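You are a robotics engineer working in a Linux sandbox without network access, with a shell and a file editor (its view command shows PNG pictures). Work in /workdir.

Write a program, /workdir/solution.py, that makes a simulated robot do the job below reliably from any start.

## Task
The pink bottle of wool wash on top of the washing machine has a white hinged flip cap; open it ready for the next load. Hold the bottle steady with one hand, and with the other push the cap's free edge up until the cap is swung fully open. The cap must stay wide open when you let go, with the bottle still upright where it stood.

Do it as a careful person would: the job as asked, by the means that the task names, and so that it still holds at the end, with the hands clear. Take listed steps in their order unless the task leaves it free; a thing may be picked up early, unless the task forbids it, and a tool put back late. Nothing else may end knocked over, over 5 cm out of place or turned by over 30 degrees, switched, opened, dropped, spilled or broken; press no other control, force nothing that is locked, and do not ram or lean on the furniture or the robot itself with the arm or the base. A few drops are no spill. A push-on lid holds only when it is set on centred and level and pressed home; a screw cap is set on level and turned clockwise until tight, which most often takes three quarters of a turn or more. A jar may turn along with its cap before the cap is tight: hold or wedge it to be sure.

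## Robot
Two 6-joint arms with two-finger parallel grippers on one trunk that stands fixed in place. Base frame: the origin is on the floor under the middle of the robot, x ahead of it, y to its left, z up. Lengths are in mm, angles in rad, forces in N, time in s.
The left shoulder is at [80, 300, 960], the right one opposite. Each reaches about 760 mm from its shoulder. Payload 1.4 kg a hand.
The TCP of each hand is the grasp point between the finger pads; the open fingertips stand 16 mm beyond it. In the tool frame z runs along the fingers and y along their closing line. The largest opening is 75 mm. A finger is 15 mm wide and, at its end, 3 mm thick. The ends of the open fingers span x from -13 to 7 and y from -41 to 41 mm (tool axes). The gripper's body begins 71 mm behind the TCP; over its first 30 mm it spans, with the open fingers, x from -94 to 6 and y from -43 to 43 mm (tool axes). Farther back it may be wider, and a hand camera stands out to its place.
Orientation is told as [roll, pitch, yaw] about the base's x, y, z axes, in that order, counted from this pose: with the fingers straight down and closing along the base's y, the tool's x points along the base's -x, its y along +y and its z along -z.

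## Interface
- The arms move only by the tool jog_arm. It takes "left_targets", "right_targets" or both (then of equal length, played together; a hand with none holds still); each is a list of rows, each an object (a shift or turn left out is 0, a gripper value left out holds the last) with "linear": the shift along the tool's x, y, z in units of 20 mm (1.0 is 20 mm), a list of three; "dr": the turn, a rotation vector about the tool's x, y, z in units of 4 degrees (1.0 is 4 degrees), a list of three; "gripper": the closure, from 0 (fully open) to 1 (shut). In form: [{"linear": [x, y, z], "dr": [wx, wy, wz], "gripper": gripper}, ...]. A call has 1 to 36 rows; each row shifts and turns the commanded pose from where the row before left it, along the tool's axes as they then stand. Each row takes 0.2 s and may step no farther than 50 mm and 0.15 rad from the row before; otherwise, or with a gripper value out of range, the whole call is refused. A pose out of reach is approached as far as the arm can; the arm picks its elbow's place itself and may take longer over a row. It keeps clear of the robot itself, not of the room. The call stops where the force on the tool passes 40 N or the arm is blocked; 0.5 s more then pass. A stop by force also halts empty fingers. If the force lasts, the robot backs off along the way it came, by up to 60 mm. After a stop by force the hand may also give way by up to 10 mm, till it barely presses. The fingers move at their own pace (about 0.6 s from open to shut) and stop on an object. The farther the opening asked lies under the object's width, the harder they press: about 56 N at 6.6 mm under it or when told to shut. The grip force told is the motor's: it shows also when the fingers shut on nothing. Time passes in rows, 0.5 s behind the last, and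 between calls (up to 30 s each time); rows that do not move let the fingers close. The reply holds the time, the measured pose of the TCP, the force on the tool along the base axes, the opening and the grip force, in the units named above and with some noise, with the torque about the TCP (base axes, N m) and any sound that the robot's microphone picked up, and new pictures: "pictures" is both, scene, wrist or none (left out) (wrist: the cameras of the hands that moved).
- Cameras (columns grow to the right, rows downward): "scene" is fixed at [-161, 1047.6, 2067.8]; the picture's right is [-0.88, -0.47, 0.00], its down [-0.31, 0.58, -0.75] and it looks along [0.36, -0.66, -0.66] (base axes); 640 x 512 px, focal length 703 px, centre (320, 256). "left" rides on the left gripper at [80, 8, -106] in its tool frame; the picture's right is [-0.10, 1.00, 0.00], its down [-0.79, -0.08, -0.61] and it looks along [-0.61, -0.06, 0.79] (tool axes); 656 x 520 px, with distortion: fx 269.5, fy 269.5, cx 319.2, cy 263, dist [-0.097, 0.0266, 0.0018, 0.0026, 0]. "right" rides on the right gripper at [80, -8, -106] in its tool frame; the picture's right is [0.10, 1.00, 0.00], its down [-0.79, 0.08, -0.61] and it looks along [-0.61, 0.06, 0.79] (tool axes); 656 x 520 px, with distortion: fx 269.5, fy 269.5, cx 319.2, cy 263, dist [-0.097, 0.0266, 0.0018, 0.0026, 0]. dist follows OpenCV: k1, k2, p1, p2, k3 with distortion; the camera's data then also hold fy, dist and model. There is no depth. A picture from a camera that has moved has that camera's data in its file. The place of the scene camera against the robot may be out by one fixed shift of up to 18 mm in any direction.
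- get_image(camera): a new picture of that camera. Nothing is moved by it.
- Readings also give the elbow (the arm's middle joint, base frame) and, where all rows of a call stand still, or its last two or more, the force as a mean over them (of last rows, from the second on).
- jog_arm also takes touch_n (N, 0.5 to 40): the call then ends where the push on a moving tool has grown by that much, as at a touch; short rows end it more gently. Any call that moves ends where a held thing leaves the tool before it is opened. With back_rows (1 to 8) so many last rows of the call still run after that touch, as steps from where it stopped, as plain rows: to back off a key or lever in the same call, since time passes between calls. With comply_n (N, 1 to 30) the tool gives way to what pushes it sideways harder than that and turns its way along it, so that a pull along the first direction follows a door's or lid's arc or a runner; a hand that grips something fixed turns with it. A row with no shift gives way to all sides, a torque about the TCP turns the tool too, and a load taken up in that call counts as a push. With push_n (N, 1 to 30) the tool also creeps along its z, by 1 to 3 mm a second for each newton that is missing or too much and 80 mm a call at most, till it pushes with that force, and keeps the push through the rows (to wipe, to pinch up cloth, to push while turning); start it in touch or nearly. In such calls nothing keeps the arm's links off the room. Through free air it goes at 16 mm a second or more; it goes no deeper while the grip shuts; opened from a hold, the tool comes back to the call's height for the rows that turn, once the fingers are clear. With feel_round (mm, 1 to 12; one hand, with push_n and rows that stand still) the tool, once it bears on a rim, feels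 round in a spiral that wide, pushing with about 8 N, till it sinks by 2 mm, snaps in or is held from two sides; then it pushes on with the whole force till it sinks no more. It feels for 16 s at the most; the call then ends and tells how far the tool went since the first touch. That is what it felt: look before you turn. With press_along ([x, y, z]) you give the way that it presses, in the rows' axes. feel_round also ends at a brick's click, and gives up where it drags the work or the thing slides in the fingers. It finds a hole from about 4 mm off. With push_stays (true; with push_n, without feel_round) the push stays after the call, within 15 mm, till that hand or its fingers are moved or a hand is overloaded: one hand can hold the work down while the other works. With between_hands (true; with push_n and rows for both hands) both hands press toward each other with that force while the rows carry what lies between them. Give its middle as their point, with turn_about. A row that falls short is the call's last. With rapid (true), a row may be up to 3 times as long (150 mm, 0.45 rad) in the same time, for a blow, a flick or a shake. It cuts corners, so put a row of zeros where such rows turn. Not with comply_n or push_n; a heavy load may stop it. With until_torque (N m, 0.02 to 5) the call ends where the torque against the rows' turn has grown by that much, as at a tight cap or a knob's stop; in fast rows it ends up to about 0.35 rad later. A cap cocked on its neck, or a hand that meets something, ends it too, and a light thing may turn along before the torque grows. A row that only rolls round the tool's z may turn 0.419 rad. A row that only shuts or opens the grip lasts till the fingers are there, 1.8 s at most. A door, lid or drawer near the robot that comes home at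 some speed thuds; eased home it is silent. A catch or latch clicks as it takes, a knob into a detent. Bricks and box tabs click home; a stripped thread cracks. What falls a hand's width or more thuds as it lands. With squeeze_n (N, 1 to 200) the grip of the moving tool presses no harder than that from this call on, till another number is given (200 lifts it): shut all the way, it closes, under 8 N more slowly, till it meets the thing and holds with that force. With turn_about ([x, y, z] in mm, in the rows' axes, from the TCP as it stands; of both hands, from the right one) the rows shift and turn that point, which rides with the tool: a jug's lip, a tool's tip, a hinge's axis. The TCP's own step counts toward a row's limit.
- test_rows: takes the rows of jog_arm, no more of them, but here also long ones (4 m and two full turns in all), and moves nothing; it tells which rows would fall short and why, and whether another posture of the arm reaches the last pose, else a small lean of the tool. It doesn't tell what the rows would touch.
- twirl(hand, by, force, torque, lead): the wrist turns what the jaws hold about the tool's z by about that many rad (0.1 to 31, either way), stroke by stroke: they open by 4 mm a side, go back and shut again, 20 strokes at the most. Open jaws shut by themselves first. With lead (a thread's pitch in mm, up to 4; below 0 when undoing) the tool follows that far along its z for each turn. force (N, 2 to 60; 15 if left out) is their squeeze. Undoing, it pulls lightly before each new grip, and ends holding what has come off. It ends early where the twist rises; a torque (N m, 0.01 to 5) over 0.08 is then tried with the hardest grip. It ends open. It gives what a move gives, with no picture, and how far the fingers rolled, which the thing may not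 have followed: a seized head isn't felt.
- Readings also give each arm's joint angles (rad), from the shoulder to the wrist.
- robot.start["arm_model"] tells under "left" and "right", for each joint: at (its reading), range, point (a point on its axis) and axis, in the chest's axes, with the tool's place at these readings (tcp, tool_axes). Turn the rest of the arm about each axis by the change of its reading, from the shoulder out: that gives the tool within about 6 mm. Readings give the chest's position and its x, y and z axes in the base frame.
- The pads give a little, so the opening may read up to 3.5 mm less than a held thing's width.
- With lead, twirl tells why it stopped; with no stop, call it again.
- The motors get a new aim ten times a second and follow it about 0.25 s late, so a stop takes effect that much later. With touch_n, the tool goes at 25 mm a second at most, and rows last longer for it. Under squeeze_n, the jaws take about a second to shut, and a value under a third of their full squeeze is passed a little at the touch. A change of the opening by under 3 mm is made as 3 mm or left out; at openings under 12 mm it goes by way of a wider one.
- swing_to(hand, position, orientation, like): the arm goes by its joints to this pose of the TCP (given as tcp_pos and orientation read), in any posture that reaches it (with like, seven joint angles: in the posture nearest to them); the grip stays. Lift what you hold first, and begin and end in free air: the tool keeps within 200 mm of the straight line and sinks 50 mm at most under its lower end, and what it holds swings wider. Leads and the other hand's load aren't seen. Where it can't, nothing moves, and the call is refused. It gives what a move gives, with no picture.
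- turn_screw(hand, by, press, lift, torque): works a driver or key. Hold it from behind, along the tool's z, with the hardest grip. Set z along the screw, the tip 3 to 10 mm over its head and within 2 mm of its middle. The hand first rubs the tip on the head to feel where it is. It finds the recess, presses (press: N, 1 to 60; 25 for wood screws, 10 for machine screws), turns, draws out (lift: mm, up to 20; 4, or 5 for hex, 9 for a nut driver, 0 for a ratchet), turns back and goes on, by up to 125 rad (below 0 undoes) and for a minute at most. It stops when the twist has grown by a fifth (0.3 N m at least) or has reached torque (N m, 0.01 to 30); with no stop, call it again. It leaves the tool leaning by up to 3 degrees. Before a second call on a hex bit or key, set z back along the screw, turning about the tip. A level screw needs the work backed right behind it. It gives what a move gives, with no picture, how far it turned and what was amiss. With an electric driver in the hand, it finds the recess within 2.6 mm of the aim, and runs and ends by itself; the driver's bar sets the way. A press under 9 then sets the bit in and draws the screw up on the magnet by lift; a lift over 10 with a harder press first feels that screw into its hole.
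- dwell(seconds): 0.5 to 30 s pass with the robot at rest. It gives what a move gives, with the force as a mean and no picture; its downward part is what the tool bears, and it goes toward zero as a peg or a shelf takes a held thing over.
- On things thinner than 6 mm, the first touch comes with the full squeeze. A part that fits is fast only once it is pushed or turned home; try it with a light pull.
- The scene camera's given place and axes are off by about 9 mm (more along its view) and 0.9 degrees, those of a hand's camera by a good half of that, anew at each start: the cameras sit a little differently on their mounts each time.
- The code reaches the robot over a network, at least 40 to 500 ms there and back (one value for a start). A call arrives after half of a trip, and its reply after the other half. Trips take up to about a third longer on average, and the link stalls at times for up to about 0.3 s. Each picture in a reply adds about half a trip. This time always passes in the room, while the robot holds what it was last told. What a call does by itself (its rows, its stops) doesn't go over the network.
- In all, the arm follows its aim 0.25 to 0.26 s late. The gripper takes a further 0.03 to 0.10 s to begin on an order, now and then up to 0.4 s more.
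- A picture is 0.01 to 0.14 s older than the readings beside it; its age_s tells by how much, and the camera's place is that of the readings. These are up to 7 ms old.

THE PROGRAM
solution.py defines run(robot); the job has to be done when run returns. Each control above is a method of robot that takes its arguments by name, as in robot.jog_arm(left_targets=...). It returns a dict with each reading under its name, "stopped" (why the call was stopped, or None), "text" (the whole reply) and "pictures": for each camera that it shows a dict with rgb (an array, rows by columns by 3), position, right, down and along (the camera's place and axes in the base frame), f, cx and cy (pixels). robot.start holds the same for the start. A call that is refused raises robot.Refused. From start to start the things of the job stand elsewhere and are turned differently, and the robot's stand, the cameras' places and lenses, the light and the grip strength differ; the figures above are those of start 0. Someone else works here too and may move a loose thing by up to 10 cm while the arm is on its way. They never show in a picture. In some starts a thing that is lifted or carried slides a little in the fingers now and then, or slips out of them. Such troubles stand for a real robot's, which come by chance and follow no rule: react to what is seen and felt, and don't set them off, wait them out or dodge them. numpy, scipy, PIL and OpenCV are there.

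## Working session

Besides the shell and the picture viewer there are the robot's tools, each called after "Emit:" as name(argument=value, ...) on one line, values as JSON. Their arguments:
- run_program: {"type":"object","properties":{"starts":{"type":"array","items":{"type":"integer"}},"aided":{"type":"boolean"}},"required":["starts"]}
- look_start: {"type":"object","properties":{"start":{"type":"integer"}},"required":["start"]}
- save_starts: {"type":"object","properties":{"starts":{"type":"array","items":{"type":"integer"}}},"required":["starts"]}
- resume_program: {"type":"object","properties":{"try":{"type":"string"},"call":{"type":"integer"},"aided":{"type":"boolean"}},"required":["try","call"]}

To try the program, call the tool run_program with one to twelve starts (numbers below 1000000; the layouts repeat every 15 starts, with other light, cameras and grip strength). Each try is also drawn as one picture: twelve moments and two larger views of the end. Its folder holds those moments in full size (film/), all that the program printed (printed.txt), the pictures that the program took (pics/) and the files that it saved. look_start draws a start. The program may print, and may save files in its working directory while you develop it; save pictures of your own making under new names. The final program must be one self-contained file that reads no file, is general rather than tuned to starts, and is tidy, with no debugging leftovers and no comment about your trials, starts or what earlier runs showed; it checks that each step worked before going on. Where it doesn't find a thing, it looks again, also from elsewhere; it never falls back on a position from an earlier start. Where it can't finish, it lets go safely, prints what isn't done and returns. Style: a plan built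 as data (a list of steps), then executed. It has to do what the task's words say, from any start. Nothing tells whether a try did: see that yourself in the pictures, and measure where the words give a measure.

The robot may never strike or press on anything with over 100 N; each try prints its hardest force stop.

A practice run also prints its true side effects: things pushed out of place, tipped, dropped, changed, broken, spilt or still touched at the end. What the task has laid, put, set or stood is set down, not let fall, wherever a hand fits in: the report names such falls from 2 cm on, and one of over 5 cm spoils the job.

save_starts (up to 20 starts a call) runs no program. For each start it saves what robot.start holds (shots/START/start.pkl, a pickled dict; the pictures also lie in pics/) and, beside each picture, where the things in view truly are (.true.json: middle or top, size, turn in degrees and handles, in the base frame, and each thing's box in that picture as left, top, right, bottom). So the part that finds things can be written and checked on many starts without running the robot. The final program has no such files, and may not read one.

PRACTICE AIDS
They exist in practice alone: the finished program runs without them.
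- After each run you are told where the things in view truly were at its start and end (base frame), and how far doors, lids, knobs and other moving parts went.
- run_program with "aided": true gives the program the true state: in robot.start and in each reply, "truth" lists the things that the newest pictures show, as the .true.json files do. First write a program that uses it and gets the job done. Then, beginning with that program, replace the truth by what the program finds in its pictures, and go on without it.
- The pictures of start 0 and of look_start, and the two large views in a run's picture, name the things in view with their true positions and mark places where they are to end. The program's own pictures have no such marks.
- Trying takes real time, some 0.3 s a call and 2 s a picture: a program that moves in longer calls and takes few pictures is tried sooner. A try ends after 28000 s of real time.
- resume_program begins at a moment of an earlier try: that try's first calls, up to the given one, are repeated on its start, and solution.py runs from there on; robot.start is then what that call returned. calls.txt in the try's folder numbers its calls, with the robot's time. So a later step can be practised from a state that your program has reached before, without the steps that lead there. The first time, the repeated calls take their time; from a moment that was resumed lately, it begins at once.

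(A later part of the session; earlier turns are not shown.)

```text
truly, at the start (base frame, mm): wool wash bottle middle [491.0, -84.0, 927.0], turned -180.0 degrees; wool wash flip cap middle [491.0, -84.0, 1007.0], turned to -0.0 degrees (shut 0.0, open 130.0); detergent tablet middle [430.0, -270.0, 858.0], turned 80.0 degrees; detergent tablet middle [510.0, -260.0, 858.0], turned 105.0 degrees; tumble dryer start button middle [324.0, 345.0, 760.0], slid to -0.0 (shut 0.0, open 2.0); washing machine start button middle [344.0, -295.0, 760.0], slid to -0.0 (shut 0.0, open 2.0); washing machine power button middle [344.0, -190.0, 760.0], slid to -0.0 (shut 0.0, open 2.0); tumble dryer power button middle [324.0, 450.0, 760.0], slid to -0.0 (shut 0.0, open 2.0); washing machine soap drawer middle [427.0, 146.0, 770.0], slid to 0.0 (shut 0.0, open 200.0); laundry token middle [620.0, -270.0, 852.0], turned 120.0 degrees; washing machine program dial middle [336.0, -35.0, 776.0], turned to 0.0 degrees (shut 0.0, open 315.0); tumble dryer program dial middle [316.0, 605.0, 776.0], turned to 0.0 degrees (shut 0.0, open 315.0); token tin lid middle [748.0, -250.0, 888.0], turned to -0.0 degrees (shut 0.0, open 100.0); token tin middle [750.0, -250.0, 867.0], turned -95.0 degrees; laundry basket middle [580.0, 600.0, 985.0], turned -90.0 degrees
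truly, at the end (base frame, mm): wool wash bottle middle [491.0, -84.0, 927.0], turned -180.0 degrees; wool wash flip cap middle [491.0, -112.0, 1015.0], turned to 130.0 degrees (shut 0.0, open 130.0); detergent tablet middle [430.0, -270.0, 858.0], turned 80.0 degrees; washing machine start button middle [344.0, -295.0, 760.0], slid to -0.0 (shut 0.0, open 2.0); washing machine power button middle [344.0, -190.0, 760.0], slid to -0.0 (shut 0.0, open 2.0); detergent tablet middle [510.0, -260.0, 858.0], turned 105.0 degrees; tumble dryer start button middle [324.0, 345.0, 760.0], slid to -0.0 (shut 0.0, open 2.0); washing machine soap drawer middle [427.0, 146.0, 770.0], slid to 0.0 (shut 0.0, open 200.0); washing machine program dial middle [336.0, -35.0, 776.0], turned to 0.0 degrees (shut 0.0, open 315.0); laundry token middle [620.0, -270.0, 852.0], turned 120.0 degrees
truly, parts that move: wool wash flip cap turns from 0 (shut) to 130 (open) degrees: -0 at the start, -0 to 130 on the way, 130 at the end; tumble dryer start button slides from 0 (shut) to 2 (open) mm: -0 at the start, -0 to -0 on the way, -0 at the end; washing machine start button slides from 0 (shut) to 2 (open) mm: -0 at the start, -0 to -0 on the way, -0 at the end; washing machine power button slides from 0 (shut) to 2 (open) mm: -0 at the start, -0 to -0 on the way, -0 at the end; tumble dryer power button slides from 0 (shut) to 2 (open) mm: -0 at the start, -0 to -0 on the way, -0 at the end; washing machine soap drawer slides from 0 (shut) to 200 (open) mm: 0 at the start, 0 to 0 on the way, 0 at the end; washing machine program dial turns from 0 (shut) to 315 (open) degrees: 0 at the start, 0 to 0 on the way, 0 at the end; tumble dryer program dial turns from 0 (shut) to 315 (open) degrees: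 0 at the start, 0 to 0 on the way, 0 at the end
The cap is wide open and the bottle stands upright.

start 6008: the program ran to its end; ended at 143 s after 107 calls; force stops 0; side effects: none; picture: runs/043_start6008/film.png
truly, at the start (base frame, mm): wool wash bottle middle [433.0, 116.0, 927.0], turned 80.0 degrees; wool wash flip cap middle [433.0, 116.0, 1007.0], turned to -0.0 degrees (shut 0.0, open 130.0); detergent tablet middle [480.0, -220.0, 858.0], turned 80.0 degrees; washing machine start button middle [394.0, -245.0, 760.0], slid to -0.0 (shut 0.0, open 2.0); tumble dryer start button middle [374.0, 395.0, 760.0], slid to -0.0 (shut 0.0, open 2.0); washing machine soap drawer middle [477.0, 196.0, 770.0], slid to 0.0 (shut 0.0, open 200.0); detergent tablet middle [560.0, -210.0, 858.0], turned 105.0 degrees; washing machine power button middle [394.0, -140.0, 760.0], slid to -0.0 (shut 0.0, open 2.0); tumble dryer power button middle [374.0, 500.0, 760.0], slid to -0.0 (shut 0.0, open 2.0); laundry token middle [670.0, -220.0, 852.0], turned 120.0 degrees; washing machine program dial middle [386.0, 15.0, 776.0], turned to 0.0 degrees (shut 0.0, open 315.0); token tin lid middle [798.0, -200.0, 888.0], turned to -0.0 degrees (shut 0.0, open 100.0); token tin middle [800.0, -200.0, 867.0], turned -95.0 degrees; laundry basket middle [630.0, 650.0, 985.0], turned -90.0 degrees; spin dryer lever middle [519.0, -610.0, 581.0], turned to -0.0 degrees (shut 0.0, open 90.0)
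truly, at the end (base frame, mm): wool wash bottle middle [439.0, 114.0, 927.0], turned 80.0 degrees; wool wash flip cap middle [411.0, 119.0, 1015.0], turned to 130.0 degrees (shut 0.0, open 130.0); detergent tablet middle [480.0, -220.0, 858.0], turned 80.0 degrees; washing machine start button middle [394.0, -245.0, 760.0], slid to -0.0 (shut 0.0, open 2.0); washing machine power button middle [394.0, -140.0, 760.0], slid to -0.0 (shut 0.0, open 2.0); tumble dryer start button middle [374.0, 395.0, 760.0], slid to -0.0 (shut 0.0, open 2.0); detergent tablet middle [560.0, -210.0, 858.0], turned 105.0 degrees; washing machine soap drawer middle [477.0, 196.0, 770.0], slid to 0.0 (shut 0.0, open 200.0); washing machine program dial middle [386.0, 15.0, 776.0], turned to 0.0 degrees (shut 0.0, open 315.0); tumble dryer power button middle [374.0, 500.0, 760.0], slid to -0.0 (shut 0.0, open 2.0); laundry token middle [670.0, -220.0, 852.0], turned 120.0 degrees
truly, parts that move: wool wash flip cap turns from 0 (shut) to 130 (open) degrees: -0 at the start, -0 to 130 on the way, 130 at the end; washing machine start button slides from 0 (shut) to 2 (open) mm: -0 at the start, -0 to -0 on the way, -0 at the end; tumble dryer start button slides from 0 (shut) to 2 (open) mm: -0 at the start, -0 to -0 on the way, -0 at the end; washing machine soap drawer slides from 0 (shut) to 200 (open) mm: 0 at the start, 0 to 0 on the way, 0 at the end; washing machine power button slides from 0 (shut) to 2 (open) mm: -0 at the start, -0 to -0 on the way, -0 at the end; tumble dryer power button slides from 0 (shut) to 2 (open) mm: -0 at the start, -0 to -0 on the way, -0 at the end; washing machine program dial turns from 0 (shut) to 315 (open) degrees: 0 at the start, 0 to 0 on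 the way, 0 at the end; token tin lid turns from 0 (shut) to 100 (open) degrees: -0 at the start, -0 to -0 on the way, -0 at the end
The cap is wide open and the bottle stands upright.

start 6009: the program ran to its end; ended at 180 s after 114 calls; force stops 0; side effects: none; picture: runs/043_start6009/film.png
truly, at the start (base frame, mm): wool wash bottle middle [585.0, -73.0, 927.0], turned -116.0 degrees; wool wash flip cap middle [585.0, -73.0, 1007.0], turned to -0.0 degrees (shut 0.0, open 130.0); detergent tablet middle [480.0, -320.0, 858.0], turned 80.0 degrees; washing machine start button middle [394.0, -345.0, 760.0], slid to -0.0 (shut 0.0, open 2.0); washing machine power button middle [394.0, -240.0, 760.0], slid to -0.0 (shut 0.0, open 2.0); tumble dryer start button middle [374.0, 295.0, 760.0], slid to -0.0 (shut 0.0, open 2.0); detergent tablet middle [560.0, -310.0, 858.0], turned 105.0 degrees; tumble dryer power button middle [374.0, 400.0, 760.0], slid to -0.0 (shut 0.0, open 2.0); washing machine program dial middle [386.0, -85.0, 776.0], turned to 0.0 degrees (shut 0.0, open 315.0); laundry token middle [670.0, -320.0, 852.0], turned 120.0 degrees; tumble dryer program dial middle [366.0, 555.0, 776.0], turned to 0.0 degrees (shut 0.0, open 315.0); washing machine soap drawer middle [477.0, 96.0, 770.0], slid to 0.0 (shut 0.0, open 200.0); token tin lid middle [798.0, -300.0, 888.0], turned to -0.0 degrees (shut 0.0, open 100.0); token tin middle [800.0, -300.0, 867.0], turned -95.0 degrees; laundry basket middle [630.0, 550.0, 985.0], turned -90.0 degrees
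truly, at the end (base frame, mm): wool wash bottle middle [585.0, -75.0, 927.0], turned -113.0 degrees; wool wash flip cap middle [611.0, -87.0, 1015.0], turned to 130.0 degrees (shut 0.0, open 130.0); detergent tablet middle [480.0, -320.0, 858.0], turned 80.0 degrees; tumble dryer start button middle [374.0, 295.0, 760.0], slid to -0.0 (shut 0.0, open 2.0); washing machine power button middle [394.0, -240.0, 760.0], slid to -0.0 (shut 0.0, open 2.0); washing machine start button middle [394.0, -345.0, 760.0], slid to -0.0 (shut 0.0, open 2.0); washing machine program dial middle [386.0, -85.0, 776.0], turned to 0.0 degrees (shut 0.0, open 315.0); tumble dryer power button middle [374.0, 400.0, 760.0], slid to -0.0 (shut 0.0, open 2.0); detergent tablet middle [560.0, -310.0, 858.0], turned 105.0 degrees; washing machine soap drawer middle [477.0, 96.0, 770.0], slid to 0.0 (shut 0.0, open 200.0); tumble dryer program dial middle [366.0, 555.0, 776.0], turned to 0.0 degrees (shut 0.0, open 315.0); laundry token middle [670.0, -320.0, 852.0], turned 120.0 degrees
truly, parts that move: wool wash flip cap turns from 0 (shut) to 130 (open) degrees: -0 at the start, -0 to 130 on the way, 130 at the end; washing machine start button slides from 0 (shut) to 2 (open) mm: -0 at the start, -0 to -0 on the way, -0 at the end; washing machine power button slides from 0 (shut) to 2 (open) mm: -0 at the start, -0 to -0 on the way, -0 at the end; tumble dryer start button slides from 0 (shut) to 2 (open) mm: -0 at the start, -0 to -0 on the way, -0 at the end; tumble dryer power button slides from 0 (shut) to 2 (open) mm: -0 at the start, -0 to -0 on the way, -0 at the end; washing machine program dial turns from 0 (shut) to 315 (open) degrees: 0 at the start, 0 to 0 on the way, 0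 at the end; tumble dryer program dial turns from 0 (shut) to 315 (open) degrees: 0 at the start, 0 to 0 on the way, 0 at the end; washing machine soap drawer slides from 0 (shut) to 200 (open) mm: 0 at the start, 0 to 0 on the way, 0 at the end
The cap is wide open and the bottle stands upright.

start 6010: the program ran to its end; ended at 153 s after 124 calls; force stops 0; side effects: none; picture: runs/043_start6010/film.png
truly, at the start (base frame, mm): wool wash bottle middle [614.0, 119.0, 927.0], turned -23.0 degrees; wool wash flip cap middle [614.0, 119.0, 1007.0], turned to -0.0 degrees (shut 0.0, open 130.0); detergent tablet middle [480.0, -220.0, 858.0], turned 80.0 degrees; washing machine start button middle [394.0, -245.0, 760.0], slid to -0.0 (shut 0.0, open 2.0); tumble dryer start button middle [374.0, 395.0, 760.0], slid to -0.0 (shut 0.0, open 2.0); washing machine soap drawer middle [477.0, 196.0, 770.0], slid to 0.0 (shut 0.0, open 200.0); detergent tablet middle [560.0, -210.0, 858.0], turned 105.0 degrees; washing machine power button middle [394.0, -140.0, 760.0], slid to -0.0 (shut 0.0, open 2.0); tumble dryer power button middle [374.0, 500.0, 760.0], slid to -0.0 (shut 0.0, open 2.0); laundry token middle [670.0, -220.0, 852.0], turned 120.0 degrees; washing machine program dial middle [386.0, 15.0, 776.0], turned to 0.0 degrees (shut 0.0, open 315.0); token tin lid middle [798.0, -200.0, 888.0], turned to -0.0 degrees (shut 0.0, open 100.0); token tin middle [800.0, -200.0, 867.0], turned -95.0 degrees; laundry basket middle [630.0, 650.0, 985.0], turned -90.0 degrees
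truly, at the end (base frame, mm): wool wash bottle middle [615.0, 120.0, 927.0], turned -23.0 degrees; wool wash flip cap middle [626.0, 146.0, 1015.0], turned to 130.0 degrees (shut 0.0, open 130.0); detergent tablet middle [480.0, -220.0, 858.0], turned 80.0 degrees; washing machine start button middle [394.0, -245.0, 760.0], slid to -0.0 (shut 0.0, open 2.0); washing machine power button middle [394.0, -140.0, 760.0], slid to -0.0 (shut 0.0, open 2.0); tumble dryer start button middle [374.0, 395.0, 760.0], slid to -0.0 (shut 0.0, open 2.0); washing machine soap drawer middle [477.0, 196.0, 770.0], slid to 0.0 (shut 0.0, open 200.0); detergent tablet middle [560.0, -210.0, 858.0], turned 105.0 degrees; washing machine program dial middle [386.0, 15.0, 776.0], turned to 0.0 degrees (shut 0.0, open 315.0); laundry token middle [670.0, -220.0, 852.0], turned 120.0 degrees
truly, parts that move: wool wash flip cap turns from 0 (shut) to 130 (open) degrees: -0 at the start, -0 to 130 on the way, 130 at the end; washing machine start button slides from 0 (shut) to 2 (open) mm: -0 at the start, -0 to -0 on the way, -0 at the end; tumble dryer start button slides from 0 (shut) to 2 (open) mm: -0 at the start, -0 to -0 on the way, -0 at the end; washing machine soap drawer slides from 0 (shut) to 200 (open) mm: 0 at the start, 0 to 0 on the way, 0 at the end; washing machine power button slides from 0 (shut) to 2 (open) mm: -0 at the start, -0 to -0 on the way, -0 at the end; tumble dryer power button slides from 0 (shut) to 2 (open) mm: -0 at the start, -0 to -0 on the way, -0 at the end; washing machine program dial turns from 0 (shut) to 315 (open) degrees: 0 at the start, 0 to 0 on the way, 0 at the end; token tin lid turns from 0 (shut) to 100 (open) degrees: -0 at the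 start, -0 to -0 on the way, -0 at the end
The cap is wide open and the bottle stands upright.

start 6011: the program ran to its end; ended at 146 s after 115 calls; force stops 0; side effects: none; picture: runs/043_start6011/film.png
truly, at the start (base frame, mm): wool wash bottle middle [464.0, 81.0, 927.0], turned 10.0 degrees; wool wash flip cap middle [464.0, 81.0, 1007.0], turned to -0.0 degrees (shut 0.0, open 130.0); detergent tablet middle [480.0, -220.0, 858.0], turned 80.0 degrees; washing machine start button middle [394.0, -245.0, 760.0], slid to -0.0 (shut 0.0, open 2.0); tumble dryer start button middle [374.0, 395.0, 760.0], slid to -0.0 (shut 0.0, open 2.0); washing machine soap drawer middle [477.0, 196.0, 770.0], slid to 0.0 (shut 0.0, open 200.0); detergent tablet middle [560.0, -210.0, 858.0], turned 105.0 degrees; washing machine power button middle [394.0, -140.0, 760.0], slid to -0.0 (shut 0.0, open 2.0); tumble dryer power button middle [374.0, 500.0, 760.0], slid to -0.0 (shut 0.0, open 2.0); washing machine program dial middle [386.0, 15.0, 776.0], turned to 0.0 degrees (shut 0.0, open 315.0); tumble dryer program dial middle [366.0, 655.0, 776.0], turned to 0.0 degrees (shut 0.0, open 315.0); token tin lid middle [798.0, -200.0, 888.0], turned to -0.0 degrees (shut 0.0, open 100.0); token tin middle [800.0, -200.0, 867.0], turned -95.0 degrees; laundry basket middle [630.0, 650.0, 985.0], turned -90.0 degrees; spin dryer lever middle [519.0, -610.0, 581.0], turned to -0.0 degrees (shut 0.0, open 90.0)
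truly, at the end (base frame, mm): wool wash bottle middle [464.0, 81.0, 927.0], turned 10.0 degrees; wool wash flip cap middle [459.0, 108.0, 1015.0], turned to 130.0 degrees (shut 0.0, open 130.0); detergent tablet middle [480.0, -220.0, 858.0], turned 80.0 degrees; washing machine start button middle [394.0, -245.0, 760.0], slid to -0.0 (shut 0.0, open 2.0); washing machine power button middle [394.0, -140.0, 760.0], slid to -0.0 (shut 0.0, open 2.0); tumble dryer start button middle [374.0, 395.0, 760.0], slid to -0.0 (shut 0.0, open 2.0); detergent tablet middle [560.0, -210.0, 858.0], turned 105.0 degrees; washing machine soap drawer middle [477.0, 196.0, 770.0], slid to 0.0 (shut 0.0, open 200.0); washing machine program dial middle [386.0, 15.0, 776.0], turned to 0.0 degrees (shut 0.0, open 315.0); laundry token middle [670.0, -220.0, 852.0], turned 120.0 degrees
truly, parts that move: wool wash flip cap turns from 0 (shut) to 130 (open) degrees: -0 at the start, -0 to 130 on the way, 130 at the end; washing machine start button slides from 0 (shut) to 2 (open) mm: -0 at the start, -0 to -0 on the way, -0 at the end; tumble dryer start button slides from 0 (shut) to 2 (open) mm: -0 at the start, -0 to -0 on the way, -0 at the end; washing machine soap drawer slides from 0 (shut) to 200 (open) mm: 0 at the start, 0 to 0 on the way, 0 at the end; washing machine power button slides from 0 (shut) to 2 (open) mm: -0 at the start, -0 to -0 on the way, -0 at the end; tumble dryer power button slides from 0 (shut) to 2 (open) mm: -0 at the start, -0 to -0 on the way, -0 at the end; washing machine program dial turns from 0 (shut) to 315 (open) degrees: 0 at the start, 0 to 0 on the way, 0 at the end; tumble dryer program dial turns from 0 (shut) to 315 (open) degrees: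 0 at the start, 0 to 0 on the way, 0 at the end
The cap is wide open and the bottle stands upright.
```

Emit:
run_program(starts=[6012,6013,6014], aided=false)

```text
start 6012: the program ran to its end; ended at 163 s after 102 calls; force stops 0; side effects: none; picture: runs/044_start6012/film.png
truly, at the start (base frame, mm): wool wash bottle middle [516.0, 133.0, 927.0], turned -72.0 degrees; wool wash flip cap middle [516.0, 133.0, 1007.0], turned to -0.0 degrees (shut 0.0, open 130.0); detergent tablet middle [480.0, -220.0, 858.0], turned 80.0 degrees; washing machine start button middle [394.0, -245.0, 760.0], slid to -0.0 (shut 0.0, open 2.0); tumble dryer start button middle [374.0, 395.0, 760.0], slid to -0.0 (shut 0.0, open 2.0); washing machine soap drawer middle [477.0, 196.0, 770.0], slid to 0.0 (shut 0.0, open 200.0); detergent tablet middle [560.0, -210.0, 858.0], turned 105.0 degrees; washing machine power button middle [394.0, -140.0, 760.0], slid to -0.0 (shut 0.0, open 2.0); tumble dryer power button middle [374.0, 500.0, 760.0], slid to -0.0 (shut 0.0, open 2.0); laundry token middle [670.0, -220.0, 852.0], turned 120.0 degrees; washing machine program dial middle [386.0, 15.0, 776.0], turned to 0.0 degrees (shut 0.0, open 315.0); token tin lid middle [798.0, -200.0, 888.0], turned to -0.0 degrees (shut 0.0, open 100.0); token tin middle [800.0, -200.0, 867.0], turned -95.0 degrees; laundry basket middle [630.0, 650.0, 985.0], turned -90.0 degrees
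truly, at the end (base frame, mm): wool wash bottle middle [512.0, 132.0, 927.0], turned -72.0 degrees; wool wash flip cap middle [538.0, 140.0, 1015.0], turned to 130.0 degrees (shut 0.0, open 130.0); detergent tablet middle [480.0, -220.0, 858.0], turned 80.0 degrees; washing machine start button middle [394.0, -245.0, 760.0], slid to -0.0 (shut 0.0, open 2.0); washing machine power button middle [394.0, -140.0, 760.0], slid to -0.0 (shut 0.0, open 2.0); tumble dryer start button middle [374.0, 395.0, 760.0], slid to -0.0 (shut 0.0, open 2.0); detergent tablet middle [560.0, -210.0, 858.0], turned 105.0 degrees; washing machine soap drawer middle [477.0, 196.0, 770.0], slid to 0.0 (shut 0.0, open 200.0); washing machine program dial middle [386.0, 15.0, 776.0], turned to 0.0 degrees (shut 0.0, open 315.0); laundry token middle [670.0, -220.0, 852.0], turned 120.0 degrees
truly, parts that move: wool wash flip cap turns from 0 (shut) to 130 (open) degrees: -0 at the start, -0 to 130 on the way, 130 at the end; washing machine start button slides from 0 (shut) to 2 (open) mm: -0 at the start, -0 to -0 on the way, -0 at the end; tumble dryer start button slides from 0 (shut) to 2 (open) mm: -0 at the start, -0 to -0 on the way, -0 at the end; washing machine soap drawer slides from 0 (shut) to 200 (open) mm: 0 at the start, 0 to 0 on the way, 0 at the end; washing machine power button slides from 0 (shut) to 2 (open) mm: -0 at the start, -0 to -0 on the way, -0 at the end; tumble dryer power button slides from 0 (shut) to 2 (open) mm: -0 at the start, -0 to -0 on the way, -0 at the end; washing machine program dial turns from 0 (shut) to 315 (open) degrees: 0 at the start, 0 to 0 on the way, 0 at the end; token tin lid turns from 0 (shut) to 100 (open) degrees: -0 at the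 start, -0 to -0 on the way, -0 at the end
The cap is wide open and the bottle stands upright.

start 6013: the program ran to its end; ended at 150 s after 106 calls; force stops 0; side effects: none; picture: runs/044_start6013/film.png
truly, at the start (base frame, mm): wool wash bottle middle [591.0, -23.0, 927.0], turned -152.0 degrees; wool wash flip cap middle [591.0, -23.0, 1007.0], turned to -0.0 degrees (shut 0.0, open 130.0); detergent tablet middle [430.0, -270.0, 858.0], turned 80.0 degrees; detergent tablet middle [510.0, -260.0, 858.0], turned 105.0 degrees; washing machine start button middle [344.0, -295.0, 760.0], slid to -0.0 (shut 0.0, open 2.0); tumble dryer start button middle [324.0, 345.0, 760.0], slid to -0.0 (shut 0.0, open 2.0); washing machine power button middle [344.0, -190.0, 760.0], slid to -0.0 (shut 0.0, open 2.0); tumble dryer power button middle [324.0, 450.0, 760.0], slid to -0.0 (shut 0.0, open 2.0); washing machine soap drawer middle [427.0, 146.0, 770.0], slid to 0.0 (shut 0.0, open 200.0); laundry token middle [620.0, -270.0, 852.0], turned 120.0 degrees; washing machine program dial middle [336.0, -35.0, 776.0], turned to 0.0 degrees (shut 0.0, open 315.0); tumble dryer program dial middle [316.0, 605.0, 776.0], turned to 0.0 degrees (shut 0.0, open 315.0); token tin lid middle [748.0, -250.0, 888.0], turned to -0.0 degrees (shut 0.0, open 100.0); token tin middle [750.0, -250.0, 867.0], turned -95.0 degrees; laundry basket middle [580.0, 600.0, 985.0], turned -90.0 degrees
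truly, at the end (base frame, mm): wool wash bottle middle [591.0, -24.0, 927.0], turned -152.0 degrees; wool wash flip cap middle [605.0, -49.0, 1015.0], turned to 130.0 degrees (shut 0.0, open 130.0); detergent tablet middle [430.0, -270.0, 858.0], turned 80.0 degrees; washing machine start button middle [344.0, -295.0, 760.0], slid to -0.0 (shut 0.0, open 2.0); washing machine power button middle [344.0, -190.0, 760.0], slid to -0.0 (shut 0.0, open 2.0); detergent tablet middle [510.0, -260.0, 858.0], turned 105.0 degrees; washing machine soap drawer middle [427.0, 146.0, 770.0], slid to 0.0 (shut 0.0, open 200.0); washing machine program dial middle [336.0, -35.0, 776.0], turned to 0.0 degrees (shut 0.0, open 315.0); laundry token middle [620.0, -270.0, 852.0], turned 120.0 degrees
truly, parts that move: wool wash flip cap turns from 0 (shut) to 130 (open) degrees: -0 at the start, -0 to 130 on the way, 130 at the end; washing machine start button slides from 0 (shut) to 2 (open) mm: -0 at the start, -0 to -0 on the way, -0 at the end; tumble dryer start button slides from 0 (shut) to 2 (open) mm: -0 at the start, -0 to -0 on the way, -0 at the end; washing machine power button slides from 0 (shut) to 2 (open) mm: -0 at the start, -0 to -0 on the way, -0 at the end; tumble dryer power button slides from 0 (shut) to 2 (open) mm: -0 at the start, -0 to -0 on the way, -0 at the end; washing machine soap drawer slides from 0 (shut) to 200 (open) mm: 0 at the start, 0 to 0 on the way, 0 at the end; washing machine program dial turns from 0 (shut) to 315 (open) degrees: 0 at the start, 0 to 0 on the way, 0 at the end; tumble dryer program dial turns from 0 (shut) to 315 (open) degrees: 0 at the start, 0 to 0 on the way, 0 at the end
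The cap is wide open and the bottle stands upright.

start 6014: the program ran to its end; ended at 134 s after 100 calls; force stops 0; side effects: none; picture: runs/044_start6014/film.png
truly, at the start (base frame, mm): wool wash bottle middle [470.0, 22.0, 927.0], turned -158.0 degrees; wool wash flip cap middle [470.0, 22.0, 1007.0], turned to -0.0 degrees (shut 0.0, open 130.0); detergent tablet middle [480.0, -270.0, 858.0], turned 80.0 degrees; washing machine start button middle [394.0, -295.0, 760.0], slid to -0.0 (shut 0.0, open 2.0); tumble dryer start button middle [374.0, 345.0, 760.0], slid to -0.0 (shut 0.0, open 2.0); washing machine power button middle [394.0, -190.0, 760.0], slid to -0.0 (shut 0.0, open 2.0); detergent tablet middle [560.0, -260.0, 858.0], turned 105.0 degrees; tumble dryer power button middle [374.0, 450.0, 760.0], slid to -0.0 (shut 0.0, open 2.0); washing machine soap drawer middle [477.0, 146.0, 770.0], slid to 0.0 (shut 0.0, open 200.0); laundry token middle [670.0, -270.0, 852.0], turned 120.0 degrees; washing machine program dial middle [386.0, -35.0, 776.0], turned to 0.0 degrees (shut 0.0, open 315.0); tumble dryer program dial middle [366.0, 605.0, 776.0], turned to 0.0 degrees (shut 0.0, open 315.0); token tin lid middle [798.0, -250.0, 888.0], turned to -0.0 degrees (shut 0.0, open 100.0); token tin middle [800.0, -250.0, 867.0], turned -95.0 degrees
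truly, at the end (base frame, mm): wool wash bottle middle [470.0, 22.0, 927.0], turned -157.0 degrees; wool wash flip cap middle [481.0, -4.0, 1015.0], turned to 130.0 degrees (shut 0.0, open 130.0); detergent tablet middle [480.0, -270.0, 858.0], turned 80.0 degrees; washing machine start button middle [394.0, -295.0, 760.0], slid to -0.0 (shut 0.0, open 2.0); washing machine power button middle [394.0, -190.0, 760.0], slid to -0.0 (shut 0.0, open 2.0); tumble dryer start button middle [374.0, 345.0, 760.0], slid to -0.0 (shut 0.0, open 2.0); detergent tablet middle [560.0, -260.0, 858.0], turned 105.0 degrees; washing machine soap drawer middle [477.0, 146.0, 770.0], slid to 0.0 (shut 0.0, open 200.0); washing machine program dial middle [386.0, -35.0, 776.0], turned to 0.0 degrees (shut 0.0, open 315.0); tumble dryer power button middle [374.0, 450.0, 760.0], slid to -0.0 (shut 0.0, open 2.0); laundry token middle [670.0, -270.0, 852.0], turned 120.0 degrees
truly, parts that move: wool wash flip cap turns from 0 (shut) to 130 (open) degrees: -0 at the start, -0 to 130 on the way, 130 at the end; washing machine start button slides from 0 (shut) to 2 (open) mm: -0 at the start, -0 to -0 on the way, -0 at the end; tumble dryer start button slides from 0 (shut) to 2 (open) mm: -0 at the start, -0 to -0 on the way, -0 at the end; washing machine power button slides from 0 (shut) to 2 (open) mm: -0 at the start, -0 to -0 on the way, -0 at the end; tumble dryer power button slides from 0 (shut) to 2 (open) mm: -0 at the start, -0 to -0 on the way, -0 at the end; washing machine soap drawer slides from 0 (shut) to 200 (open) mm: 0 at the start, 0 to 0 on the way, 0 at the end; washing machine program dial turns from 0 (shut) to 315 (open) degrees: 0 at the start, 0 to 0 on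 the way, 0 at the end; tumble dryer program dial turns from 0 (shut) to 315 (open) degrees: 0 at the start, 0 to 0 on the way, 0 at the end
The cap is wide open and the bottle stands upright.
```

```bash
cd /workdir && cmp solution.py dev/final_v1.py && echo same && python3 -m py_compile solution.py && ls runs | tail -16
```

```text
same
042_start999999
043_start6000
043_start6001
043_start6002
043_start6003
043_start6004
043_start6005
043_start6006
043_start6007
043_start6008
043_start6009
043_start6010
043_start6011
044_start6012
044_start6013
044_start6014
```

View /workdir/runs/044_start6014/film.png

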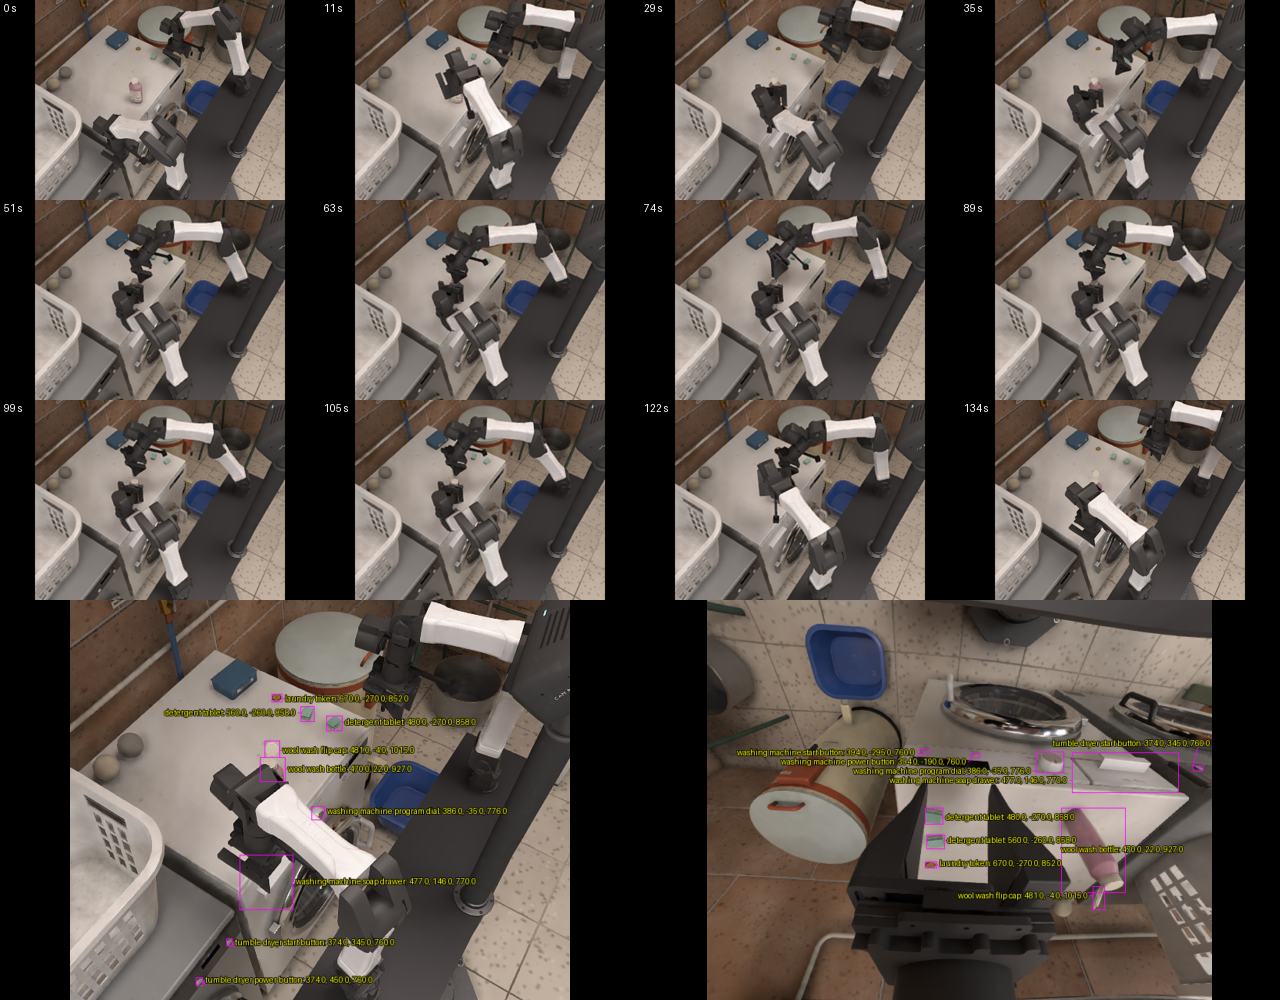

